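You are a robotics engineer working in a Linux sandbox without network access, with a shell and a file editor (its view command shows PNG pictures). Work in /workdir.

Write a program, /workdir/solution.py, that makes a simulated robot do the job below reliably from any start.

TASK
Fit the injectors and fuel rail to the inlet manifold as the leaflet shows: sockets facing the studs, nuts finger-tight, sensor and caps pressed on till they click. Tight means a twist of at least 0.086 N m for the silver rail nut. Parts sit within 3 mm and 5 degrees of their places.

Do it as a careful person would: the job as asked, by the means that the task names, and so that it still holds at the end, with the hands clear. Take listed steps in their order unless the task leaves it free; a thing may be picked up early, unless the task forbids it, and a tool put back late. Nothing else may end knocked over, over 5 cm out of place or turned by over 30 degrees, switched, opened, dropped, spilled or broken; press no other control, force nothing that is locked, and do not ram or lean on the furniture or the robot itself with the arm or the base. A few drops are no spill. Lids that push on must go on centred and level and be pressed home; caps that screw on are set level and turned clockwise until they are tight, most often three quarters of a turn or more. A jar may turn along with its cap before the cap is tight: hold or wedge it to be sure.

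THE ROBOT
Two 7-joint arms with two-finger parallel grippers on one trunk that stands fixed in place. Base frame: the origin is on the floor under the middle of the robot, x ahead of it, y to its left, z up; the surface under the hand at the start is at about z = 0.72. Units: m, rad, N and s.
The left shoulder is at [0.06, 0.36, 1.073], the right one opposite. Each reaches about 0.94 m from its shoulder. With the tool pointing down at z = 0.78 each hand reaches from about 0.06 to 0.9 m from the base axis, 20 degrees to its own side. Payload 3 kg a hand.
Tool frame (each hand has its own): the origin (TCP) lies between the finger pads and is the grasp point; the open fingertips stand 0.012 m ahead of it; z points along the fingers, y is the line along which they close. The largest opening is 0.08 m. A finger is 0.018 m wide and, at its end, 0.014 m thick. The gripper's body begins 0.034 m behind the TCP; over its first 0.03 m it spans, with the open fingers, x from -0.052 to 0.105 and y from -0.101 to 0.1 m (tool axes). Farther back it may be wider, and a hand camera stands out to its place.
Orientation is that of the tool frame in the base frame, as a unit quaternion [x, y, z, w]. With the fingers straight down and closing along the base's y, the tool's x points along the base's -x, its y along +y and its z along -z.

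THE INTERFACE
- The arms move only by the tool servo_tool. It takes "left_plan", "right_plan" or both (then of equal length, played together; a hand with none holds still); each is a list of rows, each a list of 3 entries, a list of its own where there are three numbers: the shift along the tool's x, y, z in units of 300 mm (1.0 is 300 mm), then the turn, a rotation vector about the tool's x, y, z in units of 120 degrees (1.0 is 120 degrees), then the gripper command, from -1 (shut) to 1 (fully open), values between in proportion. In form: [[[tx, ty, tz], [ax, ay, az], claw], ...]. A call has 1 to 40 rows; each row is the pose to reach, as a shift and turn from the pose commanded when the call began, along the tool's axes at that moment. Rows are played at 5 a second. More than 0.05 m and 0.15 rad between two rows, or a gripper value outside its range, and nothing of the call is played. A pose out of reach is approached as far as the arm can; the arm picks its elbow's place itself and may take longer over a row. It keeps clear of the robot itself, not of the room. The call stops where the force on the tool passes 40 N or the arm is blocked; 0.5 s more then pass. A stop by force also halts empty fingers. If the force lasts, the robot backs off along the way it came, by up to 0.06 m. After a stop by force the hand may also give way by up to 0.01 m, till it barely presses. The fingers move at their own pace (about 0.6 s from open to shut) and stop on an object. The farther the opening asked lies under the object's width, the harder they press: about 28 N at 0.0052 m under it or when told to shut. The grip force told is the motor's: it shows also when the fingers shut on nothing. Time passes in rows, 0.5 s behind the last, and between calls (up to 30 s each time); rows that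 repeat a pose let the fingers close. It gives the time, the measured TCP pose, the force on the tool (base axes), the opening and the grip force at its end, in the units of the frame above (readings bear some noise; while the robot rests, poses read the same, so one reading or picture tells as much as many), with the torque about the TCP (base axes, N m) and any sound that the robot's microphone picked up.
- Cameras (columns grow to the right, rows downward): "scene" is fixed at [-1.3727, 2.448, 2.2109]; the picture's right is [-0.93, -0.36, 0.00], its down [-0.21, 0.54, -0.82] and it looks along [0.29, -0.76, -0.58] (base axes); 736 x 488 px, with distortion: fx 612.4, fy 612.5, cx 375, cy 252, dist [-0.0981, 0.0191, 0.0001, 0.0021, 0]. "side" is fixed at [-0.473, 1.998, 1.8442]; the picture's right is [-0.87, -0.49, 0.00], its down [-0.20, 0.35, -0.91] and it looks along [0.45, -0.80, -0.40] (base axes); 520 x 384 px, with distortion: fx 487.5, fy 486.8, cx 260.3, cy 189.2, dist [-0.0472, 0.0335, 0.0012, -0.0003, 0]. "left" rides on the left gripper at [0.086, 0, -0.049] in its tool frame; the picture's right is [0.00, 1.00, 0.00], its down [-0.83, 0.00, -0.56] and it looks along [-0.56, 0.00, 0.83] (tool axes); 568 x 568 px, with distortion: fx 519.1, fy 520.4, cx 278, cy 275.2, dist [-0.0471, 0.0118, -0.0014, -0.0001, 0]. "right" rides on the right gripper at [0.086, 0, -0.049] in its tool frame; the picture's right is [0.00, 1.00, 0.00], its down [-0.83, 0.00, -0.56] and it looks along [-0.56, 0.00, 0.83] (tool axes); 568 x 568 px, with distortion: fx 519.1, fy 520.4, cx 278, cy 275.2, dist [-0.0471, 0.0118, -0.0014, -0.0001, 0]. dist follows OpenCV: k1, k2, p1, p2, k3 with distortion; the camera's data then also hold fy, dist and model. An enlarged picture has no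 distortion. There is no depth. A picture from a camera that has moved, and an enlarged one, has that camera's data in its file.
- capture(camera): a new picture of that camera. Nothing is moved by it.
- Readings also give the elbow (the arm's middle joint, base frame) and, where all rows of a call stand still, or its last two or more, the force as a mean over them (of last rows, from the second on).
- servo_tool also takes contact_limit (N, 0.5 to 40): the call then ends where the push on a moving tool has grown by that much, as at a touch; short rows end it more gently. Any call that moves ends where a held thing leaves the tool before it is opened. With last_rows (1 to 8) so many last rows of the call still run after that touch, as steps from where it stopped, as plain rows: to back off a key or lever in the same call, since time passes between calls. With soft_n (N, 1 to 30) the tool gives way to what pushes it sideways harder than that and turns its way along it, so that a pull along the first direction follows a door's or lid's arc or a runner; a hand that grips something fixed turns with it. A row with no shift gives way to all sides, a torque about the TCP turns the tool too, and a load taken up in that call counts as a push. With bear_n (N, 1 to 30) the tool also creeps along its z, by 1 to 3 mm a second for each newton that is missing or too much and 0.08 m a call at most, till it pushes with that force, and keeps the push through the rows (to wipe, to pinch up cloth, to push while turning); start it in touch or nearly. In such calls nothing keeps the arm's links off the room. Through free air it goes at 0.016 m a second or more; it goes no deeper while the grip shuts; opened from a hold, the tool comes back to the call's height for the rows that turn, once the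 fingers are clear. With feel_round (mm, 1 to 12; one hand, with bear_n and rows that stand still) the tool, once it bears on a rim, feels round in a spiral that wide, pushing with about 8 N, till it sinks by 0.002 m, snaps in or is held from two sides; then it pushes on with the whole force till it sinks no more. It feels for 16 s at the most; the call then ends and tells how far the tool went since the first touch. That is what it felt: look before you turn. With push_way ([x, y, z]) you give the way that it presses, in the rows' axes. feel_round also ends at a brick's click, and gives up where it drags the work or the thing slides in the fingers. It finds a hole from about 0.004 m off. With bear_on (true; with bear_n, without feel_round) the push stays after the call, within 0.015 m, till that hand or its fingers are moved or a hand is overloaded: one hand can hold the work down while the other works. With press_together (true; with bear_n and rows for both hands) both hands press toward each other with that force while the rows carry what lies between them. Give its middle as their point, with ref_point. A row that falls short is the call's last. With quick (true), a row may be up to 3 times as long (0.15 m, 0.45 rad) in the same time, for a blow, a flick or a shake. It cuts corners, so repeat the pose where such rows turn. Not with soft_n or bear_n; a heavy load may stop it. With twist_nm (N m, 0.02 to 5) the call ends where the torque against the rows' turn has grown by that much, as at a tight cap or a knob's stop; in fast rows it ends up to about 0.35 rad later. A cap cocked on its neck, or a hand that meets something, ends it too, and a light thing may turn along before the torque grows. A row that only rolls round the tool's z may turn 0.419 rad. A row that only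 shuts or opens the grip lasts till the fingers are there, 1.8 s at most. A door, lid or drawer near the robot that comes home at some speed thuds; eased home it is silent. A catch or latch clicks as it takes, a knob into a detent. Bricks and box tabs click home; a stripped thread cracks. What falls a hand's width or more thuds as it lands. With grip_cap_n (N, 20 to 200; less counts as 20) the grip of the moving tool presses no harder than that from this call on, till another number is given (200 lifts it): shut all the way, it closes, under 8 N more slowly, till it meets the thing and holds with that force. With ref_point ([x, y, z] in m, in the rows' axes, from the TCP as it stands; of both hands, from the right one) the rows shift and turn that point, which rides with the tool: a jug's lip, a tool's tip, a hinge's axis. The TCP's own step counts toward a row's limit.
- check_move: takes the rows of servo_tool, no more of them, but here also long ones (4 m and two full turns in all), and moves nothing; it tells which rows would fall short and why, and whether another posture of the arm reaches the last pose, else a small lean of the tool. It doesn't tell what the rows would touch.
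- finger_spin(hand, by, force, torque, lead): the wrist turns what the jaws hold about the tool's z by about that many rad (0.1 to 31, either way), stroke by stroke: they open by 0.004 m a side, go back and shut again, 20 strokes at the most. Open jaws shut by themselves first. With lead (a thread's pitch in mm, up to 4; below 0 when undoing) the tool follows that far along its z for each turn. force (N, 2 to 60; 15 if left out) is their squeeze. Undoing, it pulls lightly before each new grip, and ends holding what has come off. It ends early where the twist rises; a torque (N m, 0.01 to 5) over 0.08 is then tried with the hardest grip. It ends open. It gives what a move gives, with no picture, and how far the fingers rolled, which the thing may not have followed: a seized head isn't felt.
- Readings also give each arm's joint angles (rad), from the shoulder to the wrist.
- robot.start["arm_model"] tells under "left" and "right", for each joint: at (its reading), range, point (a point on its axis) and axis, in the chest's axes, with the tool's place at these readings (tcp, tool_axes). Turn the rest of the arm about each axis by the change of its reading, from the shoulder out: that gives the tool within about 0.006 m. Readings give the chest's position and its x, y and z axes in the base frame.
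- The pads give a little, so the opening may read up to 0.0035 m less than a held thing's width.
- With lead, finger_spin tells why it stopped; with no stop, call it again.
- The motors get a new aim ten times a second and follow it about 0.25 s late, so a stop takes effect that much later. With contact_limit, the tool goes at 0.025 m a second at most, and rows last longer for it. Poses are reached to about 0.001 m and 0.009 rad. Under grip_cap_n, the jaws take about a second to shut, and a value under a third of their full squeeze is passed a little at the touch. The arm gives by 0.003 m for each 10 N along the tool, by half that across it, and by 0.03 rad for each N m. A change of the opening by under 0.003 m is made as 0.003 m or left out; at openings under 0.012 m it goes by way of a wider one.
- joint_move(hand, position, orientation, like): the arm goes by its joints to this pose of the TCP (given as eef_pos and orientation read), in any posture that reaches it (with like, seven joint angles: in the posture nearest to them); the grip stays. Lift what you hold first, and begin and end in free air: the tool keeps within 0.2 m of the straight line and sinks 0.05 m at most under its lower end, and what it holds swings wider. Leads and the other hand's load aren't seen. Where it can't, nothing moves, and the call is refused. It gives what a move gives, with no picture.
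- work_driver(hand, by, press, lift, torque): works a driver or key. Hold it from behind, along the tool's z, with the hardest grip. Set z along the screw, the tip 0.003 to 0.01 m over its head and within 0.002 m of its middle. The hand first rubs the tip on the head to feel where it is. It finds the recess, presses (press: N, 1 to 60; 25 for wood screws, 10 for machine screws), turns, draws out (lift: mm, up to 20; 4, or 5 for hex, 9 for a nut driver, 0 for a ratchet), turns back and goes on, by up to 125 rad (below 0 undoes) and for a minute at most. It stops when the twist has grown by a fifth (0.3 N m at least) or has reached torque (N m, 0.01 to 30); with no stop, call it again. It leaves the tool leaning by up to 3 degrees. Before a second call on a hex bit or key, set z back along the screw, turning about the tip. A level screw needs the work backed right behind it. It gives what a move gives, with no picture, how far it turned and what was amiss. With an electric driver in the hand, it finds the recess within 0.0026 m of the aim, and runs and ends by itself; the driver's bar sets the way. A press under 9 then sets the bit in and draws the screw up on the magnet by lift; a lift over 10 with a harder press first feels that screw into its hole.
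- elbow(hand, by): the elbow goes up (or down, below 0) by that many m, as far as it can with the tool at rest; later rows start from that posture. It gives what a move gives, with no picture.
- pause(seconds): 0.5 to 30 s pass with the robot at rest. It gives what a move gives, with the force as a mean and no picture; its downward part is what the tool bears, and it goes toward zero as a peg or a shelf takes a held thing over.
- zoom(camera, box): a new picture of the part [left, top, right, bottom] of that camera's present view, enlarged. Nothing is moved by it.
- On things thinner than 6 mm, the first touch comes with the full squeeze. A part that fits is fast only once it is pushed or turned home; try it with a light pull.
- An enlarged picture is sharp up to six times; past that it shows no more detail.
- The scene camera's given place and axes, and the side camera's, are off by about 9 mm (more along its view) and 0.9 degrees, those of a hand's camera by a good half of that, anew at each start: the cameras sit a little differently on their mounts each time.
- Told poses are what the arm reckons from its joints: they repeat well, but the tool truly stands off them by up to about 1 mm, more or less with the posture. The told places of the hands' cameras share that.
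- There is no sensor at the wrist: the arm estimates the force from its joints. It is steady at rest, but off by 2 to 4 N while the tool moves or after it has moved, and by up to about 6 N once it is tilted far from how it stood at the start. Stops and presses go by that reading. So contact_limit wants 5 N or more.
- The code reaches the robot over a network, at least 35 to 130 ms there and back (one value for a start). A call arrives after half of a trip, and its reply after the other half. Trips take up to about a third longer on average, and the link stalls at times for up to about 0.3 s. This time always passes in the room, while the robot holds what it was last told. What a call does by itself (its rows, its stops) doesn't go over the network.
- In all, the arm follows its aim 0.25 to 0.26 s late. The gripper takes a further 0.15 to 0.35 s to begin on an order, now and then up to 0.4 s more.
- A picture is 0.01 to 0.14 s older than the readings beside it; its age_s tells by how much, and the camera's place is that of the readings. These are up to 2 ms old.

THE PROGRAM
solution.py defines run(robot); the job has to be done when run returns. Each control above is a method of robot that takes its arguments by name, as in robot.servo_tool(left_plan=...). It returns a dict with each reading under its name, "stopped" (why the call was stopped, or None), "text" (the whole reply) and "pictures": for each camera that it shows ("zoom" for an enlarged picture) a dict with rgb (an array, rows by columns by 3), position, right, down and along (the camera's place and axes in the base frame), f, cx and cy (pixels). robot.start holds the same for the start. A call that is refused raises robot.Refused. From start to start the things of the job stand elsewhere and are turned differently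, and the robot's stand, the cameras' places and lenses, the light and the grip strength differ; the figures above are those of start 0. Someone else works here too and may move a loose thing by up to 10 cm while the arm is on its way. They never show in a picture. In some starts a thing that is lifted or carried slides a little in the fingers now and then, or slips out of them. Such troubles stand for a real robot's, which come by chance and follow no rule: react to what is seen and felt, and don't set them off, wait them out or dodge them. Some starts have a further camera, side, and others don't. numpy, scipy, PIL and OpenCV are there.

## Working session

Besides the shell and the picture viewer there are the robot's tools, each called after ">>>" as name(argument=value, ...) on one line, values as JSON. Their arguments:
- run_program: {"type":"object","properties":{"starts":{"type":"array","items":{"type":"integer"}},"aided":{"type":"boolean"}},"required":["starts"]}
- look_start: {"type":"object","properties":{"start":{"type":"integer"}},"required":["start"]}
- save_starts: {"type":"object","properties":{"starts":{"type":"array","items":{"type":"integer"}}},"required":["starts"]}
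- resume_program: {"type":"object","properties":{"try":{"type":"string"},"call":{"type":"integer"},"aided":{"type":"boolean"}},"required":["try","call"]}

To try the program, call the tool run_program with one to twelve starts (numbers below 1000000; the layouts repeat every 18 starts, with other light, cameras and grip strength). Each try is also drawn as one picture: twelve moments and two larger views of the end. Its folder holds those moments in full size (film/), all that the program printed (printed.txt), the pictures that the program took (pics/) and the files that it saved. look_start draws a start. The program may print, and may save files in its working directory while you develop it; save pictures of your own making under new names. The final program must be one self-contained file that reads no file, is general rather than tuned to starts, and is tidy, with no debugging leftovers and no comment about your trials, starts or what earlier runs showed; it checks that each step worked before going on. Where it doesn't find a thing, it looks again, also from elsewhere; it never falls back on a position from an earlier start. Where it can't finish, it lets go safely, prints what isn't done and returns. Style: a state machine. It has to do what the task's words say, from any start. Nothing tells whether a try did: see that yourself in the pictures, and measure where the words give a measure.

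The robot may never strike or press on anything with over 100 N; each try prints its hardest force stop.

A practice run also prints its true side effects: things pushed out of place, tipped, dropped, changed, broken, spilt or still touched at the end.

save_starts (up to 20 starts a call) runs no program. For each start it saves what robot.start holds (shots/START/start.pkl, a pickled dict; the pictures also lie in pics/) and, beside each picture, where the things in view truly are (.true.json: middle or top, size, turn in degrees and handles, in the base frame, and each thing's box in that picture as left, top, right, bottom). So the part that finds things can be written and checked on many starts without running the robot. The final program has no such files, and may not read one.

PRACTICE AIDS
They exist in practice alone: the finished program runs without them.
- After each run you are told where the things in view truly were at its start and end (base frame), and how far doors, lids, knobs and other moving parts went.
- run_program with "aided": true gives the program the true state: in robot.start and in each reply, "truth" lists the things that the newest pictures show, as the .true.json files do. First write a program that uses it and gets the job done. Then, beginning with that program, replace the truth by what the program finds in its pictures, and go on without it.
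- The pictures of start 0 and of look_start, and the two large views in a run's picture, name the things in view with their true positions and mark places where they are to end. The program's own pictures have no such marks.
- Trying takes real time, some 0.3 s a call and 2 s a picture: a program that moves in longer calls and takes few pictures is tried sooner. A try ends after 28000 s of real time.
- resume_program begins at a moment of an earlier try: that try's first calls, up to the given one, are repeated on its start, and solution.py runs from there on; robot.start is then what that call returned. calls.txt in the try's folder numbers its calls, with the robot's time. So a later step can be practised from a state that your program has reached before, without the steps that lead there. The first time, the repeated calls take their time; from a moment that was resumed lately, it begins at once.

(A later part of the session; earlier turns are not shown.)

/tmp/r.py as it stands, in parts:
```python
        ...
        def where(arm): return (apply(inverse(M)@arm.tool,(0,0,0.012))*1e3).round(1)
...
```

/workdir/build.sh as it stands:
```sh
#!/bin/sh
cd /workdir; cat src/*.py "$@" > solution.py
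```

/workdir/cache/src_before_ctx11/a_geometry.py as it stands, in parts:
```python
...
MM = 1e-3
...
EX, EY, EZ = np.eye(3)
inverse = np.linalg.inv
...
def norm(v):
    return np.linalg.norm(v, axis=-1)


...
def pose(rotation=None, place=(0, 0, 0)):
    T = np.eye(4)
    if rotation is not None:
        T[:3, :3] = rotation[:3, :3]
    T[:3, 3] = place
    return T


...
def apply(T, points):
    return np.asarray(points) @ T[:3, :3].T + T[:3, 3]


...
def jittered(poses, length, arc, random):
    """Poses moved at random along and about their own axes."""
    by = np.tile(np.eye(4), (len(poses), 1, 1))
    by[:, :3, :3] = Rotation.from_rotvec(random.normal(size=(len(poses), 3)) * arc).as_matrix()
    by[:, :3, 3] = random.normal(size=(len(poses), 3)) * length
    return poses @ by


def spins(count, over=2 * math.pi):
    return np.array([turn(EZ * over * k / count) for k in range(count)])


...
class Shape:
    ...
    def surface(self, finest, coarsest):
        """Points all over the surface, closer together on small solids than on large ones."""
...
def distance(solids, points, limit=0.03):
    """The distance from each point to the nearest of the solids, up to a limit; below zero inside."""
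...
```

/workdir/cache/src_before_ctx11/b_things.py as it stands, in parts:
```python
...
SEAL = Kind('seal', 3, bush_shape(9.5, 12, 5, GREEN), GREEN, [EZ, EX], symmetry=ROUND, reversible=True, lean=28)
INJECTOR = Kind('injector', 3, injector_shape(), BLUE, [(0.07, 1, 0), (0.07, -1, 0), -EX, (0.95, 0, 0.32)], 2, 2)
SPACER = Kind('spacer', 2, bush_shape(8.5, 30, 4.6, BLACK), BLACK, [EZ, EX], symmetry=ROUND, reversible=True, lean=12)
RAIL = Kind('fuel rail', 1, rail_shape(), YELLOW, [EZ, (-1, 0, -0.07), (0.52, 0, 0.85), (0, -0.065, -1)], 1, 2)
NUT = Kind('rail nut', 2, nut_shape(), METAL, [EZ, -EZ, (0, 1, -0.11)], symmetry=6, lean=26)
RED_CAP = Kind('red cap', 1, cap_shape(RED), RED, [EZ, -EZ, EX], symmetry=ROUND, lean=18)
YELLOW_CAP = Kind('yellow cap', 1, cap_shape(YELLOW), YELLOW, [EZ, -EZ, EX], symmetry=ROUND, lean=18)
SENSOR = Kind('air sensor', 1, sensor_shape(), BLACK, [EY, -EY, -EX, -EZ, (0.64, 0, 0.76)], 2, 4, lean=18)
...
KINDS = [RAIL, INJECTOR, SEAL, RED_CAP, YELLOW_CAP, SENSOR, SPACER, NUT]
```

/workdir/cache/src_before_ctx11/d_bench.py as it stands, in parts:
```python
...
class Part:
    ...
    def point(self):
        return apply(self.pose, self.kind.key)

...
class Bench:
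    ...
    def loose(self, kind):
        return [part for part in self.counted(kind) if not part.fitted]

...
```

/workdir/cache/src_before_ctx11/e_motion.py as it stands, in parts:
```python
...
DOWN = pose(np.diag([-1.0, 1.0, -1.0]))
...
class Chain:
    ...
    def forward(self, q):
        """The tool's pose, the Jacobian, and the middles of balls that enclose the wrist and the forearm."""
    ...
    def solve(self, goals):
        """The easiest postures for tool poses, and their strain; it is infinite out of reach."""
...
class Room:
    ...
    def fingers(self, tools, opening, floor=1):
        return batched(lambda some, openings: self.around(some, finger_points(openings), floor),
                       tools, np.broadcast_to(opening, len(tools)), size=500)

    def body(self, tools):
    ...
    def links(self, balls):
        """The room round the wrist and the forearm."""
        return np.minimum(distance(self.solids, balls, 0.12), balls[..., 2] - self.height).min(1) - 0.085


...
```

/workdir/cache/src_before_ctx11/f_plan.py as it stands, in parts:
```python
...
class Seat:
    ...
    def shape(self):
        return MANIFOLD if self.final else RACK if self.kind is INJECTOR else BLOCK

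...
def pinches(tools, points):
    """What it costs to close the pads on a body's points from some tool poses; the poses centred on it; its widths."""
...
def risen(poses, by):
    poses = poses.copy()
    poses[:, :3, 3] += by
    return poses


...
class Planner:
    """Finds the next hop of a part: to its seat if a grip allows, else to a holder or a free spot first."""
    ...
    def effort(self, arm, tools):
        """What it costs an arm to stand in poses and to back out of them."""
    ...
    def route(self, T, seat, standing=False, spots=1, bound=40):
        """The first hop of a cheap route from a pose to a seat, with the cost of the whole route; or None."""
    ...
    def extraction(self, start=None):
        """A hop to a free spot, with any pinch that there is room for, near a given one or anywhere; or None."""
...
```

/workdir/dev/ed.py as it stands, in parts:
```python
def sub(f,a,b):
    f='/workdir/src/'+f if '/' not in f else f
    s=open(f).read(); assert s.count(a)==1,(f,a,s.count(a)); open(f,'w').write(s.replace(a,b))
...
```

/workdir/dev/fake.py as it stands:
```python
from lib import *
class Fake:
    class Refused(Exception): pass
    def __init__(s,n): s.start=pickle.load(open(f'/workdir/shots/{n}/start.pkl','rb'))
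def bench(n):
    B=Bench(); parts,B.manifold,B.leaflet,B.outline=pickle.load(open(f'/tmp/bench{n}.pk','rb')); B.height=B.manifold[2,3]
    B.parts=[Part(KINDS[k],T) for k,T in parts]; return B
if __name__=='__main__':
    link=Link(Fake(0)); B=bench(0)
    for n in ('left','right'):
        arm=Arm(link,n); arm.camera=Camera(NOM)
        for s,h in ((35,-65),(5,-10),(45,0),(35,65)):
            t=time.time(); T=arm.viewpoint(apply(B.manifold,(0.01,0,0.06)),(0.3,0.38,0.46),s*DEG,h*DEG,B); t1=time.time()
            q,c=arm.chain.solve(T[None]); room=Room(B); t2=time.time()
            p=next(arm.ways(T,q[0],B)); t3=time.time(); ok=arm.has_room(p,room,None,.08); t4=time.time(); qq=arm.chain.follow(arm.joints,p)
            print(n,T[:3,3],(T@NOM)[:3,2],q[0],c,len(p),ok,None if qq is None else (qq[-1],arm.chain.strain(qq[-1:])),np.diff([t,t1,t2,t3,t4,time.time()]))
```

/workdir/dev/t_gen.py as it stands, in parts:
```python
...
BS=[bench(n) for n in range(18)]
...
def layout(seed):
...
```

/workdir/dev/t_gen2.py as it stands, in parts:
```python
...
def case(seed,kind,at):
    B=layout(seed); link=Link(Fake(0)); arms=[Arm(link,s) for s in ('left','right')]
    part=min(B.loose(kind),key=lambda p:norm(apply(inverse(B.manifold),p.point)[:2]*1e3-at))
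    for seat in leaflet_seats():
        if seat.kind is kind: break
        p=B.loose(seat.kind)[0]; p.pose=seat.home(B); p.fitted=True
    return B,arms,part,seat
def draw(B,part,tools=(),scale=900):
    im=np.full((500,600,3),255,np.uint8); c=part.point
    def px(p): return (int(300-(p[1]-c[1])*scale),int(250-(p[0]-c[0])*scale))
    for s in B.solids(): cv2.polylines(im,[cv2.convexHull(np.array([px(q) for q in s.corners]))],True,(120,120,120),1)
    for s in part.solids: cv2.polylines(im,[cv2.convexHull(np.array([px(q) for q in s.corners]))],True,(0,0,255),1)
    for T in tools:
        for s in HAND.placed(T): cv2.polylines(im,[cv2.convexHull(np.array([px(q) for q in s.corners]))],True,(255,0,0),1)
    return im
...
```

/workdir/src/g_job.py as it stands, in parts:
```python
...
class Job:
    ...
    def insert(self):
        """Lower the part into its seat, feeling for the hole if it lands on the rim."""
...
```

```bash
cd /workdir; cat src/d_bench.py
```

```text
# ---------------------------------------------------------------------------------------------
# What is where on the bench
# ---------------------------------------------------------------------------------------------

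BENCH_HEIGHT = 0.72
LEVEL, FREE = (0, 1, 5), range(6)


@dataclass(eq=False)
class Part:
    kind: Kind
    pose: np.ndarray
    views: list = field(default_factory=list)
    trust: float = 1.0      # how well it fits its pictures
    merit: float = 0.0      # how much of them it explains
    sharp: float = 0.0      # the share of its edges that they show
    fitted: bool = False
    standing: bool = False  # in a hole or on a peg
    inspected: bool = False
    clicked: bool = False
    refusals: int = 0       # how often no grip was found for it
    fished: int = 0         # how often the fingers have gone down between two runners for it

    @property
    def point(self):
        return apply(self.pose, self.kind.key)

    @property
    def solids(self):
        return self.kind.shape.placed(self.pose)


def blobs(mask):
    """The middles and areas of the connected pieces of a mask."""
    mask = cv2.morphologyEx(mask.astype(np.uint8), cv2.MORPH_OPEN, np.ones((3, 3)))
    _, _, stats, middles = cv2.connectedComponentsWithStats(mask)
    return list(zip(middles[1:], stats[1:, cv2.CC_STAT_AREA]))


def pixels_of(mask, step=4):
    return np.argwhere(mask[::step, ::step])[:, ::-1] * float(step)


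def is_reversed(cap, T, views):
    """Whether the end of a cap that faces a camera has a hole where it should be plain, or the other way round."""
    facings = [unit(view.eye - apply(T, cap.key)) @ T[:3, 2] for view in views]
    facing, view = max(zip(facings, views), key=lambda entry: abs(entry[0]))
    end = spread_out(spins(12), np.outer((1, 2.5, 4, 5), EX) * MM) + 2 * cap.key * (facing > 0)
    brightness = cv2.remap(view.tones[..., 2], view.project(apply(T, end))[0].astype(np.float32), None, cv2.INTER_LINEAR)
    return abs(facing) > 0.45 and (brightness.std() < 0.2) != (facing > 0)


class Bench:
    """The bench top with the manifold, its holders, the leaflet and the parts."""

    def __init__(self):
        self.height = BENCH_HEIGHT
        self.outline = self.manifold = self.leaflet = None
        self.parts = []
        self.refuted = []       # parts that a closer look has not borne out

    @property
    def fixture(self):
        if self.manifold is None:
            return []
        return [solid for shape in (MANIFOLD, RACK, BLOCK) for solid in shape.placed(self.manifold)]

    @property
    def card(self):
        return [] if self.leaflet is None else LEAFLET.placed(self.leaflet)

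    def solids(self, without=None):
        return self.fixture + self.card + [solid for part in self.parts if part is not without for solid in part.solids]

    def counted(self, kind):
        """The parts of a kind but for those that no grip reaches, which may not be real."""
        return [part for part in self.parts if part.kind is kind and part.refusals < 3]

    def loose(self, kind):
        return [part for part in self.counted(kind) if not part.fitted]

    def missing(self, kind):
        return kind.count - len(self.counted(kind))

    def ground(self, view, pixels):
        rays = view.rays(pixels)
        return view.eye + rays * ((self.height - view.eye[2]) / np.minimum(rays[..., 2:], -1e-3))

    def inset(self, points):
        """How far points lie inside the edge of the bench top."""
        sides = unit(np.roll(self.outline, -1, 0) - self.outline)
        to = points[..., None, :2] - self.outline
        return (sides[:, 0] * to[..., 1] - sides[:, 1] * to[..., 0]).min(-1)

    def hazard(self, points):
        """How badly a part would fare that fell from points: between the runners, behind the plenum or off the bench."""
        height, local = np.maximum(points[:, 2] - self.height, 0), apply(inverse(self.manifold), points)[:, :2]

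        def nearness(outside, scatter):
            return 1 / (1 + np.exp(np.clip(outside / scatter, -20, 20)))
        pits = nearness((np.abs(local - (0.009, 0)) - (0.066, 0.078)).max(1), 0.003 + 0.05 * height)
        behind = nearness(np.maximum(0.075 - local[:, 0], np.abs(local[:, 1]) - 0.3), 0.01 + 0.1 * height)
        edge = nearness(self.inset(points) - 0.04, 0.01 + 0.15 * height)
        return 0.02 + 0.15 * height + pits + 0.3 * behind + edge

    def top_mask(self, view):
        """The pixels whose rays end well within the bench top."""
        points = self.ground(view, np.stack(np.meshgrid(*(np.arange(0, n, 8.0) + 4 for n in view.size)), -1))
        return cv2.resize((self.inset(points) >= 0.02).astype(np.uint8), tuple(view.size), interpolation=cv2.INTER_NEAREST) > 0

    def find_outline(self, views):
        points = []
        for view in views:
            plain = (np.abs(view.tones[..., :2]) < 0.05).all(-1).astype(np.uint8)
            plain = cv2.morphologyEx(cv2.medianBlur(plain, 5), cv2.MORPH_OPEN, np.ones((31, 31)))
            points.append(self.ground(view, pixels_of(plain))[:, :2])
        points = np.vstack(points)
        self.outline = cv2.convexHull(points[norm(points) < 1.6].astype(np.float32))[:, 0].astype(float)

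    def find_large(self, shape, colour, views, starts):
        """Place a large thing that stands on the bench where most of its colour is seen."""
        masks = [self.top_mask(view) & ~silhouette(view, self.fixture + view.fingers, 8) for view in views]
        seen = [self.ground(view, pixels_of(cv2.medianBlur(((likeness(view.tones, colour) > 0) & mask).astype(np.uint8), 15)))
                for view, mask in zip(views, masks)]
        if sum(map(len, seen)) < 300:
            return None
        middle = np.median(np.vstack(seen), 0)
        best = np.argsort([-(norm(points - middle) < shape.radius).sum() for points in seen])[:3]
        patches = [Patch(views[k], shape, middle, 0.08, mask=masks[k]) for k in best]
        poses = [pose(None, middle) @ spin @ shift(-x) for spin in spins(18) for x in starts]
        poses.sort(key=lambda T: -sum(patch.score(T) for patch in patches))
        _, T = max((climb(patches, T, shape.middle, LEVEL, 32 * MM, 1 * MM) for T in poses[:6]), key=lambda found: found[0])
        return T if quality(patches, T) > 0.4 else None

    def patches(self, kind, point, views, part=None, slack=8 * MM):
        known = self.solids(part)
        ahead = [(view, point + unit(view.eye - point) * 12 * MM) for view in views]
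        near = sorted((view for view, front in ahead if view.shows(front, known)), key=lambda view: norm(view.eye - point))
        slack += norm(kind.key - kind.shape.middle)
        return [Patch(view, kind.shape, point, slack, known) for view in near[:3]]

    def in_sight(self, part, camera):
        eye = camera[:3, 3]
        return not hidden(self.solids(part), eye, (part.point + unit(eye - part.point) * 12 * MM)[None])[0]

    def leans(self, kind, T):
        """Whether a part may rest on the manifold or a holder and not just on the bench."""
        return distance(self.fixture, apply(T, kind.shape.skin)).min() < 1.5 * MM

    def explain(self, kind, view, pixel, views):
        """The part of a kind that best explains a blob."""
        options = []
        for point in self.seeds(kind, view, pixel, views):
            patches = self.patches(kind, point, views)
            raised = point[2] > self.height + 20 * MM or distance(self.fixture, point) < 12 * MM
            found = []
            for rest in kind.rests if patches else ():
                height = apply(rest, kind.key)[2]
                x, y, z = (point if raised else view.on_level(pixel, self.height + height)) - height * EZ
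                upright = kind.symmetry > 1 and abs(rest[2, 2]) > 0.99
                poses = [shift(x, y, z) @ spin @ rest for spin in spins(1 if upright else 18)]
                if raised and not upright:
                    poses += [T @ shift(*kind.key) @ turn(tip * np.cross(rest[2, :3], EZ)) @ shift(*-kind.key)
                              for T in poses for tip in (-0.6, 0.6)]
                poses.sort(key=lambda T: -sum(patch.score(T) for patch in patches))
                found += [climb(patches, T, kind.key, FREE if raised else LEVEL, kind.shape.radius / 5, 0.4 * MM)
                          for T in poses[:2]]
            found.sort(key=lambda entry: -entry[0])
            options += [self.judge(kind, T, patches, raised) for score, T in found[:4] if score > max(0.8 * found[0][0], 0)]
        return max((part for part in options if not self.is_decoy(part)), key=lambda part: part.merit, default=None)

    def judge(self, kind, T, patches, raised, part=None):
        """Fit a part's edges, and weigh how well it then explains the pictures."""
        views, blockers = [patch.view for patch in patches], self.solids(part)
        free = raised or self.leans(kind, T)
        spread = (2, 2, 3, 6, 6, 6) if free else (2, 2, 0.3, 0, 0, 6)
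        if not free and kind is NUT:
            spread = (2, 2, 0.3, 0, 0, 30) if abs(T[2, 2]) > 0.9 else (2, 2, 1, 10, 10, 10)
        T, found = fit_edges(kind.shape, T, views, spread, 1.5 * MM, blockers=blockers)
        shown = max(patch.best_score(T)[1] for patch in patches)
        spill = np.mean([patch.spill(T, kind.colour) for patch in patches])
        trust = (quality(patches, T) - spill) * min(1.0, shown / 0.6) * min(1.0, found / 0.5) ** 2
        area = sum(patch.score(T) for patch in patches) / sum(patch.weight * patch.best_score(T)[1] + 1e-6 for patch in patches)
        usual = any(angle(T[2, :3], up) < 12 * DEG for up in kind.ups[:kind.usual])
        merit = max(area, 0) * (found + 0.3) * (1 - spill) * (1.12 if usual else 1) * (0.95 if raised else 1)
        return Part(kind, T, views, trust, merit, found)

    def refit(self, part, views):
        """The part as new views show it, together with its old ones; None if they show that it isn't there."""
        kind = part.kind
        fresh = self.patches(kind, part.point, views, part)
        if not fresh:
            return part
        raised = part.standing or part.fitted or self.leans(kind, part.pose)
        patches = self.patches(kind, part.point, views + part.views, part) if raised else fresh
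        starts = part.pose, climb(patches, part.pose, kind.key, FREE if raised else LEVEL, 2 * MM)[1]
        seen = max((self.judge(kind, T, patches, raised, part) for T in starts), key=lambda seen: seen.sharp)
        if not raised and (kind.symmetry > 1 or seen.sharp < 0.4):
            rival = max((self.judge(kind, T, fresh, False, part) for T in self.rivals(part, fresh)), key=lambda rival: rival.sharp)
            seen = rival if rival.sharp > seen.sharp + 0.04 else seen
        if raised and len(views) > 1 and seen.sharp < 0.5:
            point = self.focus(part, views)
            if there := self.patches(kind, point, views, part):
                rival = self.tumbled(part, point, self.patches(kind, point, views + part.views, part))
                if rival.sharp > seen.sharp + 0.04 and rival.trust > 0.1 and not self.is_decoy(rival):
                    seen, fresh = rival, there
        if kind in CAPS and is_reversed(kind, seen.pose, [patch.view for patch in fresh]):
            seen.pose = kind.reversed(seen.pose)
        faintest, palest = (0.25, -0.3) if kind is NUT else (0.3, -0.05)        # a nut mirrors the bench
        return seen if seen.sharp > faintest and quality(fresh, seen.pose) > palest else None

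    def rivals(self, part, patches):
        """For each way to rest on the bench, the poses near a part whose edges the pictures bear out best."""
        kind, views, known = part.kind, [patch.view for patch in patches], self.solids(part)
        steps = np.arange(-16, 16, 1.2) * MM
        shifts = np.array(list(itertools.product(steps, steps, [0])))
        for rest in kind.rests:
            upright = kind.symmetry > 1 and abs(rest[2, 2]) > 0.99
            turns = spins(ROUND // kind.symmetry, 2 * math.pi / kind.symmetry) if upright else spins(ROUND)
            yield from match_edges(kind.shape, shift(*part.point[:2], self.height) @ turns @ rest, shifts, views, known)[:2]

    def focus(self, part, views):
        """The place near a part where all views show its colour."""
        points = part.point + lattice(24 * MM, 3 * MM)
        votes = -norm(points - part.point) - 9 * ((distance(self.fixture, points) < 3 * MM) | (points[:, 2] < self.height + 3 * MM))
        for view in views:
            pixels, depth = view.project(points)
            fit = cv2.GaussianBlur(likeness(view.tones, part.kind.colour), (0, 0), 4 * MM * view.f / depth.mean())
            votes += (cv2.remap(fit, pixels[None].astype(np.float32), None, cv2.INTER_LINEAR)[0] + 1) * view.frames(points)
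        return points[votes.argmax()]

    def tumbled(self, part, point, patches):
        """The part as it fits best round a point, in any attitude."""
        kind, views, rolls = part.kind, [patch.view for patch in patches], 1 if part.kind.symmetry > 1 else 8
        poses = [shift(*point) @ heading @ turn(tilt * DEG * EY) @ roll @ shift(*-kind.key)
                 for tilt in range(0, 181, 30) for heading in spins(12 if tilt % 180 else 1) for roll in spins(rolls)]
        poses.sort(key=lambda T: -sum(patch.score(T) for patch in patches))
        starts, found = [climb(patches, T, kind.key, FREE, 3 * MM, 0.4 * MM)[1] for T in poses[:8]], []
        for _ in range(3):
            found += [self.judge(kind, T, patches, True, part) for T in starts]
            best = max(found, key=lambda seen: seen.sharp)
            starts = match_edges(kind.shape, best.pose @ spins(3 * rolls), lattice(3 * MM, 0.75 * MM), views, self.solids(part))[:3]
        return best

    def in_hand(self, part, view, width):
        """The pose of a held part, which may have slid, swung or been squashed between the pads, and whether it is sure."""
        kind, shape, known, across = part.kind, part.kind.shape, self.solids(part), view.tool[:3, 1]
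        down = unit(np.cross(across, np.cross(-EZ, across)))
        frame = pose(np.column_stack([np.cross(across, down), across, down]), view.tool[:3, 3])
        squash = min(view.opening / width, 1) if kind is SEAL else 1
        guess = view.tool @ np.diag([1, squash, 1, 1]) @ inverse(view.tool) @ part.pose
        spread = (0.15, 0.3, 1.5, 0.3, 0.3, 0.3) if kind is SEAL else (1, 0.3, 1.5, 0.7, 4, 3 if kind is INJECTOR else 0.7)
        fits = [fit_edges(shape, guess, [view], spread, 1.5 * MM, frame, known)]
        if fits[0][1] < 0.6:
            swings, strays = (range(-20, 21, 4), np.arange(-12, 12.1, 0.5)) if shape.radius > 0.02 else ([0], [0])
            poses = [frame @ shift(z=slid * MM) @ turn(swung * DEG * EY) @ inverse(frame) @ guess
                     for slid in range(0, 22, 3) for swung in swings]
            starts = match_edges(shape, poses, np.outer(strays, frame[:3, 0]) * MM, [view], known)[:2 + len(swings) // 2]
            fits += [fit_edges(shape, T, [view], spread, 1.5 * MM, frame, known) for T in starts]
        patches = [Patch(view, shape, apply(guess, shape.middle), 20 * MM, known)]
        merits = [4 * found + quality(patches, T) - 0.3 * (k > 0) for k, (T, found) in enumerate(fits)]
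        T, found = fits[np.argmax(merits)]
        return T @ inverse(guess) @ part.pose, found > (0.2 if kind is SEAL else 0.33)

    def near_seat(self, part, home, views):
        """The pose of a part that should sit at home, but may stand proud or turned; None if it isn't there."""
        shape, known = part.kind.shape, self.solids(part)
        patches = [Patch(view, shape, apply(home, shape.middle), 15 * MM, known) for view in views]
        proud = max((climb(patches, moved(home, by * EZ), part.kind.key, (2, 3, 4, 5), 2 * MM) for by in (0, 6 * MM, 12 * MM)),
                    key=lambda found: found[0])[1]
        spread = (0.7, 0.7, 2, 2, 2, 30 if part.kind is NUT else 5)
        turns = {NUT: (0, 20, 40), INJECTOR: (0, -9, 9), SENSOR: (0, -9, 9)}.get(part.kind, (0,))
        starts = [home @ turn(by * DEG * EZ) for by in turns]
        fits = [fit_edges(shape, T, views, spread, 1.5 * MM, blockers=known) for T in (proud, *starts)]
        sunk = [apply(home, shape.middle)[2] - apply(T, shape.middle)[2] > 3 * MM for T, _ in fits]
        merits = [found + quality(patches, T) - 0.1 * (k == 0) - 0.3 * sunk[k] for k, (T, found) in enumerate(fits)]
        return fits[np.argmax(merits)][0] if max(merits) > 0.45 else None

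    def drift(self, view, shape):
        """By how much a close view shows the fixture off its known place, as the arm's own errors make it."""
        blockers = [solid for part in self.parts for solid in part.solids]
        T, found = fit_edges(shape, self.manifold, [view], (0.8, 0.8, 0.6, 0, 0, 0), 1.2 * MM, blockers=blockers)
        return (T[:3, 3] - self.manifold[:3, 3]) * (found > 0.35)

    def seeds(self, kind, view, pixel, views):
        """Where along a blob's ray a part may be: on the bench, or on the fixture if other views agree."""
        low = view.on_level(pixel, self.height + apply(kind.rests[0], kind.key)[2])
        points = low + unit(view.eye - low) * np.arange(4, 170, 2)[:, None] * MM
        room = distance(self.fixture, points)
        if room.min() < 0:
            points, room = points[np.flatnonzero(room < 0)[-1]:], room[np.flatnonzero(room < 0)[-1]:]
        if not ((room > 3 * MM) & (room < 18 * MM)).any():
            return [low]
        points = points[(room > 3 * MM) & (room < 18 * MM)]
        votes = -points[:, 2]
        for other in views:
            pixels = other.project(points)[0][:, None] + list(itertools.product((-4, 0, 4), repeat=2))
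            tones = cv2.remap(other.tones, pixels.astype(np.float32), None, cv2.INTER_LINEAR)
            votes = votes + (likeness(tones, kind.colour).mean(1) + 1) * other.frames(points)
        return [low, points[votes.argmax()]]

    def scan(self, views, fresh=None):
        """Add the parts that the views, or the fresh ones among them, show and that aren't known yet."""
        fresh = fresh or views
        tops = [self.top_mask(view) & ~silhouette(view, self.card + view.fingers, 5) for view in fresh]
        for colour in (BLUE, YELLOW, GREEN, RED, BLACK, METAL):
            kinds = [kind for kind in KINDS if kind.colour == colour and (self.missing(kind) or self.loose(kind))]
            wanted = any(self.missing(kind) for kind in kinds)
            found = []
            for view, top in zip(fresh, tops) if kinds else ():
                alike = (GREY,) if colour in (BLACK, METAL) else (colour,)
                skip = [solid for solid in self.fixture if not wanted or solid.colour in alike]
                skip += [solid for part in self.parts for solid in part.solids]
                for pixel, area in blobs((likeness(view.tones, colour) > 0) & top & ~silhouette(view, skip, 3)):
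                    found.append((area * (view.project(self.ground(view, pixel))[1] / view.f / MM) ** 2, pixel, view))
            for area, pixel, view in sorted(found, key=lambda blob: -blob[0]):
                column, row = pixel.round().astype(int)
                if silhouette(view, [solid for part in self.parts for solid in part.solids], 4)[row, column]:
                    continue
                options = [self.explain(kind, view, pixel, views) for kind in kinds
                           if 0.1 < area / (math.pi * kind.shape.radius * min(kind.shape.radius, 12 * MM) / MM ** 2) < 2]
                if options := [part for part in options if part and part.trust > 0.2]:
                    self.add(max(options, key=lambda part: part.merit), views)

    def is_decoy(self, part):
        """Whether a part is rather a shadow on the manifold, has twice been refuted there, or lies where none can."""
        x, y, _ = np.abs(apply(inverse(self.manifold), part.point) - (0.02, 0, 0))
        buried = (distance(self.fixture, apply(part.pose, part.kind.shape.skin)) < -2 * MM).mean() > 0.15
        shadow = part.kind.colour in (BLACK, METAL) and (buried or x < 0.085 and y < (0.13 if part.trust < 0.55 else 0.078))
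        refuted = sum(other.kind is part.kind and norm(other.point - part.point) < 0.01
                      and angle(other.pose[2, :3], part.pose[2, :3]) < 15 * DEG for other in self.refuted)
        return shadow or refuted > 1 or distance(self.fixture, part.point) < -4.5 * MM or self.inset(part.point) < 0.012

    def forget(self, part):
        self.parts.remove(part)
        self.refuted.append(Part(part.kind, part.pose))

    def add(self, part, views):
        """Enter a part; if there are too many of its kind, drop the one that is least sure."""
        self.parts.append(part)
        if self.missing(part.kind) < 0:
            def sureness(other):
                unseen = not any(view in other.views for view in views)
                return other.trust - (0.4 if unseen and norm(other.point - part.point) < 0.12 else 0)
            self.parts.remove(min(self.loose(part.kind), key=sureness))
```

```bash
cd /workdir; ./build.sh; cat > dev/t_gen3.py <<'E'
from t_gen2 import *
import t_gen2
CASES=[(204,NUT,(172,-33)),(304,NUT,(137,-116))]
ims=[]
for c in CASES:
    B,arms,part,seat=case(*c); ims.append(draw(B,part))
    for fitted in (True,False):
        if not fitted:
            B=layout(c[0]); part=min(B.loose(NUT),key=lambda p:norm(apply(inverse(B.manifold),p.point)[:2]*1e3-c[2]))
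        PL=Planner(B,arms,part)
        print(c[0],'fitted',fitted,'card',distance(B.card,apply(part.pose,part.kind.shape.skin),.2).min(),'fix',distance(B.fixture,apply(part.pose,part.kind.shape.skin),.2).min(),part.pose[2,2])
        rng=np.random.default_rng(0); pts=apply(part.pose,part.kind.shape.surface(1.5*MM,2.5*MM))
        tools=DOWN@spins(360)[rng.integers(360,size=12000)]
        tools=jittered(risen(tools,rng.choice(pts,len(tools))+3*MM*EZ),3*MM,(0.25,0.45,0),rng)
        cost,tools,widths=map(np.concatenate,zip(*(pinches(some,pts) for some in np.array_split(tools,60))))
        k=np.flatnonzero(cost<10); tools,widths=tools[k],widths[k]
        fin=PL.room.fingers(tools,widths+5*MM,floor=1.5); body=PL.room.body(tools); ok=(fin>1.5*MM)&(body>2*MM)
        print('  pinches',len(k),'fingers',(fin>1.5*MM).sum(),'body',(body>2*MM).sum(),'both',ok.sum())
        for arm in arms:
            if ok.any():
                q,s=arm.chain.solve(tools[ok]); links=PL.room.links(arm.chain.forward(q)[2])
                print('  ',arm.name,'reach',np.isfinite(s).sum(),'links',(np.isfinite(s)&(links>0)).sum(),'best links',np.sort(np.where(np.isfinite(s),-links,9))[:3],'effort',np.sort(PL.effort(arm,tools[ok]))[:4])
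        h=PL.route(part.pose,seat); print('   route',h and h.cost); h=PL.extraction(); print('   extraction',h and h.cost)
cv2.imwrite('/tmp/m.png',np.hstack(ims))
E
time ./py dev/t_gen3.py
```

```text
204 fitted True card 0.04099288106419309 fix 0.053446843896824386 1.0
  pinches 10907 fingers 223 body 126 both 11
   left reach 0 links 0 best links [9. 9. 9.] effort [inf inf inf inf]
   right reach 0 links 0 best links [9. 9. 9.] effort [inf inf inf inf]
   route None
   extraction None
204 fitted False card 0.04099288106419309 fix 0.053446843896824386 1.0
  pinches 10907 fingers 223 body 126 both 11
   left reach 0 links 0 best links [9. 9. 9.] effort [inf inf inf inf]
   right reach 0 links 0 best links [9. 9. 9.] effort [inf inf inf inf]
   route None
   extraction None
304 fitted True card 0.1004163695688767 fix 0.01879546920999306 1.0
  pinches 11006 fingers 117 body 895 both 42
   left reach 0 links 0 best links [9. 9. 9.] effort [inf inf inf inf]
   right reach 1 links 0 best links [0.03 9.   9.  ] effort [inf inf inf inf]
   route None
   extraction None
304 fitted False card 0.1004163695688767 fix 0.01879546920999306 1.0
  pinches 11006 fingers 117 body 893 both 42
   left reach 0 links 0 best links [9. 9. 9.] effort [inf inf inf inf]
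   right reach 1 links 1 best links [-0.01  9.    9.  ] effort [0.19  inf  inf  inf]
   route None
   extraction 1.982973773706369
real	1m2.342s
user	0m54.475s
sys	0m2.385s
```

```bash
cd /workdir; cat > /tmp/q.py <<'E'
import sys; sys.path.insert(0,'/workdir/dev')
from t_gen import *
im=np.full((700,1100,3),255,np.uint8)
def px(p): return (int(550-p[1]*900),int(350-p[0]*900))
B=BS[0]
for s in B.fixture: cv2.polylines(im,[cv2.convexHull(np.array([px(q) for q in apply(inverse(B.manifold),s.corners)]))],True,(160,160,160),1)
col={SEAL:(0,160,0),INJECTOR:(255,0,0),SPACER:(0,0,0),RAIL:(0,160,220),NUT:(160,0,160),RED_CAP:(0,0,255),YELLOW_CAP:(0,220,220),SENSOR:(100,100,100)}
for n,B in enumerate(BS):
    for p in B.parts:
        q=apply(inverse(B.manifold),p.point); cv2.circle(im,px(q),5 if p.kind is not NUT else 8,col[p.kind],-1)
for k in KINDS:
    xs=sorted((round(p.point[0],3),n) for n,B in enumerate(BS) for p in B.parts if p.kind is k)
    print(k.name,xs[:1],xs[-3:])
cv2.imwrite('/tmp/m.png',im)
E
./py /tmp/q.py; grep -c "" /tmp/g3.txt;  grep -E "FAIL|NONE" /tmp/g3.txt | cut -c1-150
```

```text
fuel rail [(np.float64(0.502), 11)] [(np.float64(0.736), 16), (np.float64(0.753), 13), (np.float64(0.796), 2)]
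injector [(np.float64(0.352), 4)] [(np.float64(0.802), 12), (np.float64(0.809), 15), (np.float64(0.909), 5)]
seal [(np.float64(0.324), 17)] [(np.float64(0.828), 5), (np.float64(0.861), 2), (np.float64(0.884), 14)]
red cap [(np.float64(0.391), 6)] [(np.float64(0.713), 17), (np.float64(0.735), 3), (np.float64(0.781), 0)]
yellow cap [(np.float64(0.422), 14)] [(np.float64(0.669), 2), (np.float64(0.684), 11), (np.float64(0.731), 6)]
air sensor [(np.float64(0.242), 17)] [(np.float64(0.775), 0), (np.float64(0.783), 9), (np.float64(0.799), 14)]
spacer [(np.float64(0.381), 17)] [(np.float64(0.754), 5), (np.float64(0.763), 5), (np.float64(0.765), 14)]
rail nut [(np.float64(0.348), 8)] [(np.float64(0.795), 13), (np.float64(0.81), 0), (np.float64(0.827), 5)]
67
304 FAIL 14 56s NONE rail nut [ 137. -116.] base [ 0.82 -0.04] | NONE rail nut [ 137. -116.] base [ 0.82 -0.04] | NONE rail nut [ 137. -116.] base [ 0
```

View /tmp/m.png

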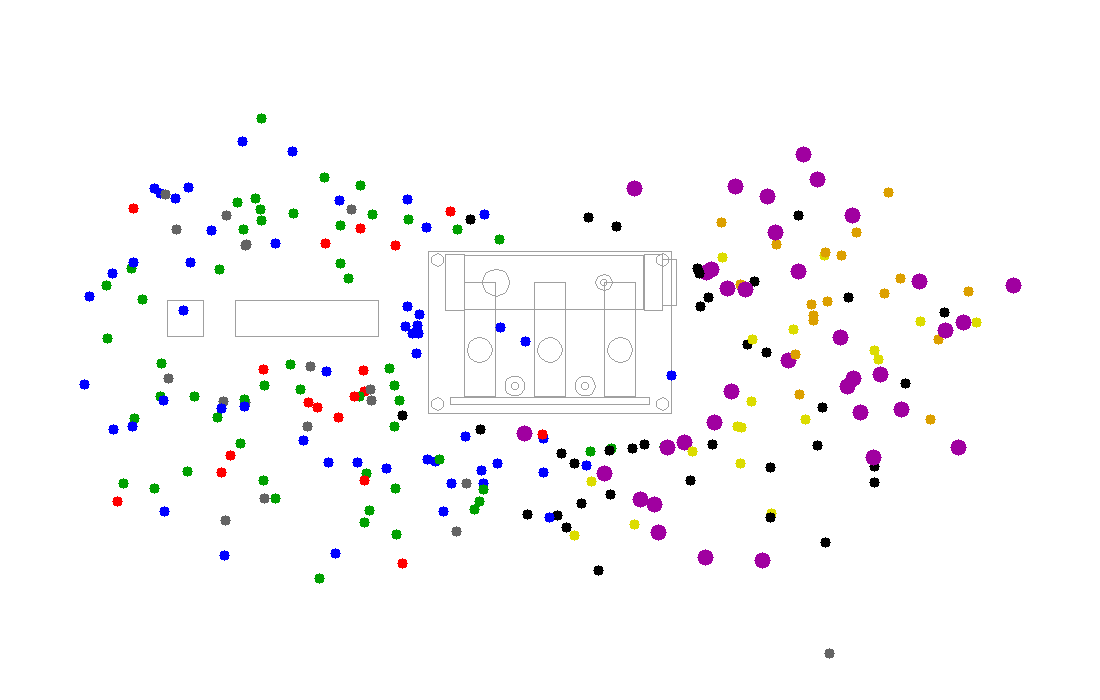

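```bash
cd /workdir; pkill -f t_gen.py; cat > /tmp/e.py <<'E'
import sys; sys.path.insert(0,'/workdir/dev')
from ed import *
sub('e_motion.py','''    @property
    def force(self):
        return np.array(self.link.reading[self.name + '_wrist_force'])

''','')
E
./py /tmp/e.py; ./build.sh; cat > dev/unused.py <<'E'
import ast,re,collections
src=open('/workdir/solution.py').read(); tree=ast.parse(src)
uses=collections.Counter()
for n in ast.walk(tree):
    if isinstance(n,ast.Name) and isinstance(n.ctx,ast.Load): uses[n.id]+=1
    if isinstance(n,ast.Attribute) and isinstance(n.ctx,ast.Load): uses[n.attr]+=1
    if isinstance(n,ast.keyword) and n.arg: uses['kw:'+n.arg]+=1
for n in ast.walk(tree):
    if isinstance(n,(ast.FunctionDef,ast.ClassDef)) and not uses[n.name] and not n.name.startswith('__'): print('def',n.name,n.lineno)
    if isinstance(n,ast.Name) and isinstance(n.ctx,ast.Store) and not uses[n.id] and n.id!='_': print('name',n.id,n.lineno)
    if isinstance(n,ast.Attribute) and isinstance(n.ctx,ast.Store) and not uses[n.attr]: print('attr',n.attr,n.lineno)
    if isinstance(n,(ast.Import,ast.ImportFrom)):
        for a in n.names:
            if not uses[(a.asname or a.name).split('.')[0]]: print('import',a.name)
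    if isinstance(n,ast.FunctionDef):
        loads={m.id for m in ast.walk(n) if isinstance(m,ast.Name) and isinstance(m.ctx,ast.Load)}
        for a in n.args.args:
            if a.arg not in loads and a.arg!='self': print('arg',n.name,a.arg,n.lineno)
        for m in ast.walk(n):
            if isinstance(m,ast.Name) and isinstance(m.ctx,ast.Store) and m.id not in loads and m.id!='_': print('local',n.name,m.id,m.lineno)
print('longest',sorted(map(len,src.splitlines()))[-5:], sum(len(l)>130 for l in src.splitlines()))
E
./py dev/unused.py; cat src/a_geometry.py
```

```text
local match_edges score 729
local match_edges score 734
name NOTHING 305
longest [133, 135, 137, 140, 150] 16
"""Fit seals, injectors, spacers, fuel rail, nuts, caps and air sensor to the inlet manifold.

The hand cameras find every thing by fitting a model of it to their pictures. A planner picks
grasps that the arms reach without touching anything, and a state machine takes the parts through
the leaflet's steps, checking each before it goes on.
"""
import itertools
import math
from collections import Counter, namedtuple
from dataclasses import dataclass, field
from functools import cache, cached_property

import cv2
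import numpy as np
from scipy.spatial.transform import Rotation

MM = 1e-3
DEG = math.pi / 180
EX, EY, EZ = np.eye(3)
inverse = np.linalg.inv


# ---------------------------------------------------------------------------------------------
# Poses (4 x 4 matrices) and shapes
# ---------------------------------------------------------------------------------------------

def norm(v):
    return np.linalg.norm(v, axis=-1)


def unit(v):
    v = np.asarray(v, float)
    return v / np.maximum(norm(v), 1e-12)[..., None]


def batched(function, *arrays, size=200):
    """A function's results for long arrays, worked out piece by piece to spare memory."""
    return np.concatenate([function(*(array[k:k + size] for array in arrays)) for k in range(0, max(len(arrays[0]), 1), size)])


def pose(rotation=None, place=(0, 0, 0)):
    T = np.eye(4)
    if rotation is not None:
        T[:3, :3] = rotation[:3, :3]
    T[:3, 3] = place
    return T


def shift(x=0.0, y=0.0, z=0.0):
    return pose(None, (x, y, z))


def turn(vector):
    return pose(cv2.Rodrigues(np.asarray(vector, float))[0])


def nudge(x):
    """The pose that shifts by x[:3] and turns by the rotation vector x[3:6]."""
    return pose(turn(x[3:6]), x[:3])


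def apply(T, points):
    return np.asarray(points) @ T[:3, :3].T + T[:3, 3]


def spread_out(poses, points):
    """The points as each of many poses places them."""
    return points @ poses[:, :3, :3].transpose(0, 2, 1) + poses[:, None, :3, 3]


def moved(T, by):
    """T shifted by a vector in the outer frame."""
    return pose(T, T[:3, 3] + by)


def rotation_vector(T):
    return Rotation.from_matrix(T[..., :3, :3]).as_rotvec()


def gap(A, B):
    """Distance and angle between two poses."""
    return norm(A[:3, 3] - B[:3, 3]), norm(rotation_vector(inverse(A) @ B))


def between(A, B, share):
    return pose(A @ turn(share * rotation_vector(inverse(A) @ B)), A[:3, 3] + share * (B[:3, 3] - A[:3, 3]))


def angle(a, b):
    return math.acos(np.clip(unit(a) @ unit(b), -1, 1))


def swing(a, b):
    """The least turn that takes the direction a to the direction b."""
    axis = np.cross(a, b)
    return turn((unit(axis) if norm(axis) > 1e-9 else frame_about(a)[:, 0]) * angle(a, b))


def frame_about(axis):
    """A rotation whose z is the given axis."""
    z = unit(axis)
    x = unit(np.cross(EY, z)) if abs(z[1]) < 0.9 else unit(np.cross(z, EZ))
    return np.column_stack([x, np.cross(z, x), z])


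def jittered(poses, length, arc, random):
    """Poses moved at random along and about their own axes."""
    by = np.tile(np.eye(4), (len(poses), 1, 1))
    by[:, :3, :3] = Rotation.from_rotvec(random.normal(size=(len(poses), 3)) * arc).as_matrix()
    by[:, :3, 3] = random.normal(size=(len(poses), 3)) * length
    return poses @ by


def spins(count, over=2 * math.pi):
    return np.array([turn(EZ * over * k / count) for k in range(count)])


def lattice(reach, step):
    """The points of a grid in a cube round the origin."""
    return np.array(list(itertools.product(np.arange(-reach, reach + step / 2, step), repeat=3)))


Solid = namedtuple('Solid', 'centre half radii colour corners')    # a box has no radii


class Shape:
    """A rigid body of cones and boxes, with the edges that a camera sees. It is built in mm."""

    def __init__(self, spacing=1.0):
        self.spacing = spacing
        self.solids = []
        self.creases = []       # (points, tangents, normal of the face that shows them, lift)
        self.sides = []         # (points on the axis, radii, axis, two normals that bound the side)

    def ring(self, base, axis, radius, height, facing=0, sunk=0.0):
        """A round edge; one that is sunk into a solid counts as lying that much farther out."""
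        R = frame_about(axis)
        a = np.linspace(0, 2 * math.pi, max(16, round(2 * math.pi * radius / self.spacing)), endpoint=False)
        local = np.column_stack([radius * np.cos(a), radius * np.sin(a), np.full(len(a), height)])
        tangents = np.column_stack([-np.sin(a), np.cos(a), 0 * a]) @ R.T
        normal = np.tile(facing * R[:, 2], (len(a), 1))
        self.creases.append(((local @ R.T + base) * MM, tangents, normal, normal * sunk * MM))
        return self

    def line(self, a, b):
        a, b = np.array(a, float), np.array(b, float)
        s = self._steps(norm(b - a))
        none = np.zeros((len(s), 3))
        self.creases.append(((a + s[:, None] * (b - a)) * MM, none + unit(b - a), none, none))
        return self

    def lathe(self, base, axis, profile, colour=None, rings=(), edges=True):
        """A body turned about an axis; the profile lists (radius, height) from the base on."""
        base, R = np.array(base, float), frame_about(axis)
        a = np.linspace(0, 2 * math.pi, 16, endpoint=False)
        circle = np.column_stack([np.cos(a), np.sin(a), 0 * a]) @ R.T
        for (r0, h0), (r1, h1) in zip(profile, profile[1:]):
            if h1 > h0:
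                low, high, wide = base + R[:, 2] * h0, base + R[:, 2] * h1, max(r0, r1)
                self.solids.append(Solid(pose(R, (low + high) / 2 * MM), np.array([wide, wide, (h1 - h0) / 2]) * MM,
                                         (r0 * MM, r1 * MM), colour,
                                         np.vstack([low + r0 * circle, high + r1 * circle]) * MM))
                if edges and h1 - h0 > 2:
                    self._side(low, high, r0, r1)
        for index in rings:
            self.ring(base, axis, *profile[index])
        return self

    def box(self, low, high, colour=None, fillet=0.0, edges=True, at=np.eye(4)):
        low, high = np.array(low, float), np.array(high, float)
        middle, half = (low + high) / 2, (high - low) / 2
        centre, size = at @ pose(None, middle * MM), (half - 0.3 * fillet) * MM
        corners = apply(centre, size * list(itertools.product((-1, 1), repeat=3)))
        self.solids.append(Solid(centre, size, None, colour, corners))
        R, origin = at[:3, :3], at[:3, 3] / MM
        for k, su, sv in itertools.product(range(3), (-1, 1), (-1, 1)) if edges else ():
            along, u, v = np.eye(3)[k], su * np.eye(3)[(k + 1) % 3], sv * np.eye(3)[(k + 2) % 3]
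            a, b = (R @ (middle + (u + v + s * along) * (half - fillet)) + origin for s in (-1, 1))
            if fillet:
                self._side(a, b, fillet, fillet, (R @ u, R @ v))
            elif half[k] > 1.5:
                self.line(a, b)
        return self

    def _steps(self, length):
        count = max(2, round(length / self.spacing))
        return (np.arange(count) + 0.5) / count

    def _side(self, a, b, r0, r1, bounds=np.zeros((2, 3))):
        s = self._steps(norm(b - a))
        self.sides.append(((a + s[:, None] * (b - a)) * MM, (r0 + s * (r1 - r0)) * MM,
                           np.tile(unit(b - a), (len(s), 1)), np.tile(bounds, (len(s), 1, 1))))

    @cached_property
    def corners(self):
        return np.vstack([solid.corners for solid in self.solids])

    @cached_property
    def middle(self):
        return (self.corners.min(0) + self.corners.max(0)) / 2

    @cached_property
    def radius(self):
        return norm(self.corners - self.middle).max()

    @cached_property
    def skin(self):
        return self.surface(4 * MM, 16 * MM)

    def surface(self, finest, coarsest):
        """Points all over the surface, closer together on small solids than on large ones."""
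        points = []
        for centre, half, radii, _, _ in self.solids:
            step = np.clip(np.median(half) / 2.2, finest, coarsest)
            axes = [np.linspace(-h, h, max(2, round(2 * h / step) + 1)) for h in half]
            grid = np.stack(np.meshgrid(*axes), -1).reshape(-1, 3)
            grid = grid[(np.abs(grid) > half - 1e-9).any(1)]
            if radii is not None:
                out = np.abs(grid[:, :2]).max(1) / half[0] * np.interp(grid[:, 2], (-half[2], half[2]), radii)
                grid[:, :2] = unit(grid[:, :2]) * out[:, None]
            points.append(apply(centre, grid))
        return np.vstack(points)

    def edges(self, eye):
        """The edge points that face an eye, their tangents, and the points to test for being hidden."""
        found = []
        if self.creases:
            p, tangent, normal, lift = (np.concatenate(column) for column in zip(*self.creases))
            found.append((p, tangent, p + lift, ((eye - p) * normal).sum(1) >= 0))
        if self.sides:
            p, radius, axis, bounds = (np.concatenate(column) for column in zip(*self.sides))
            out = eye - p
            out -= axis * (out * axis).sum(1, keepdims=True)
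            lean = np.minimum(radius / np.maximum(norm(out), 1e-9), 1)[:, None]
            for sign in (-1, 1):
                normal = lean * unit(out) + sign * np.sqrt(1 - lean ** 2) * np.cross(axis, unit(out))
                rim = p + radius[:, None] * normal
                facing = (np.einsum('nij,nj->ni', bounds, normal) >= 0).all(1) & (lean[:, 0] < 0.7)
                found.append((rim, axis, rim, facing))
        points, tangents, probes, facing = (np.concatenate(column) for column in zip(*found))
        return points[facing], tangents[facing], probes[facing]

    def placed(self, T):
        return [solid._replace(centre=T @ solid.centre, corners=apply(T, solid.corners)) for solid in self.solids]


def hidden(solids, eye, points, slack=0.25 * MM):
    """Which points lie behind one of the solids, seen from the eye."""
    result = np.zeros(len(points), bool)
    if not len(points):
        return result
    middle = points.mean(0)
    sight, spread = middle - eye, norm(points - middle).max()
    for centre, half, radii, _, _ in solids:
        share = np.clip((centre[:3, 3] - eye) @ sight / (sight @ sight), 0, 1)
        if norm(eye + share * sight - centre[:3, 3]) > spread + norm(half):
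            continue
        back = inverse(centre)
        start = apply(back, points)
        way = apply(back, eye) - start
        way[np.abs(way) < 1e-9] = 1e-9
        size = np.maximum(half - slack, 0.5 * half)
        t0, t1 = (-size - start) / way, (size - start) / way
        near, far = np.minimum(t0, t1), np.maximum(t0, t1)
        if radii is None:
            near, far = near.max(1), far.min(1)
        else:
            a = (way[:, :2] ** 2).sum(1)
            b = -(start[:, :2] * way[:, :2]).sum(1) / a
            reach = b * b - ((start[:, :2] ** 2).sum(1) - (min(radii) - slack) ** 2) / a
            root = np.sqrt(np.maximum(reach, 0))
            near, far = np.maximum(near[:, 2], b - root), np.minimum(far[:, 2], b + root)
        result |= np.maximum(near, 0) < np.minimum(far, 1)
    return result


def distance(solids, points, limit=0.03):
    """The distance from each point to the nearest of the solids, up to a limit; below zero inside."""
    columns = np.ascontiguousarray(np.reshape(points, (-1, 3)).T)
    best = np.full(columns.shape[1], limit)
    least, most = columns.min(1, initial=np.inf), columns.max(1, initial=-np.inf)
    for centre, half, radii, _, corners in solids:
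        low, high = corners.min(0) - limit, corners.max(0) + limit
        if (low > most).any() or (high < least).any():
            continue
        near = np.flatnonzero((columns[2] < high[2]) & (columns[0] > low[0]) & (columns[0] < high[0])
                              & (columns[1] > low[1]) & (columns[1] < high[1]))
        if not len(near):
            continue
        x, y, z = np.abs(centre[:3, :3].T @ (columns[:, near] - centre[:3, 3:]))
        out = np.array([x - half[0], y - half[1], z - half[2]] if radii is None
                       else [np.hypot(x, y) - half[0], z - half[2]])
        signed = np.sqrt((np.maximum(out, 0) ** 2).sum(0)) + np.minimum(out.max(0), 0)
        best[near] = np.minimum(best[near], signed)
    return best.reshape(np.shape(points)[:-1])
```

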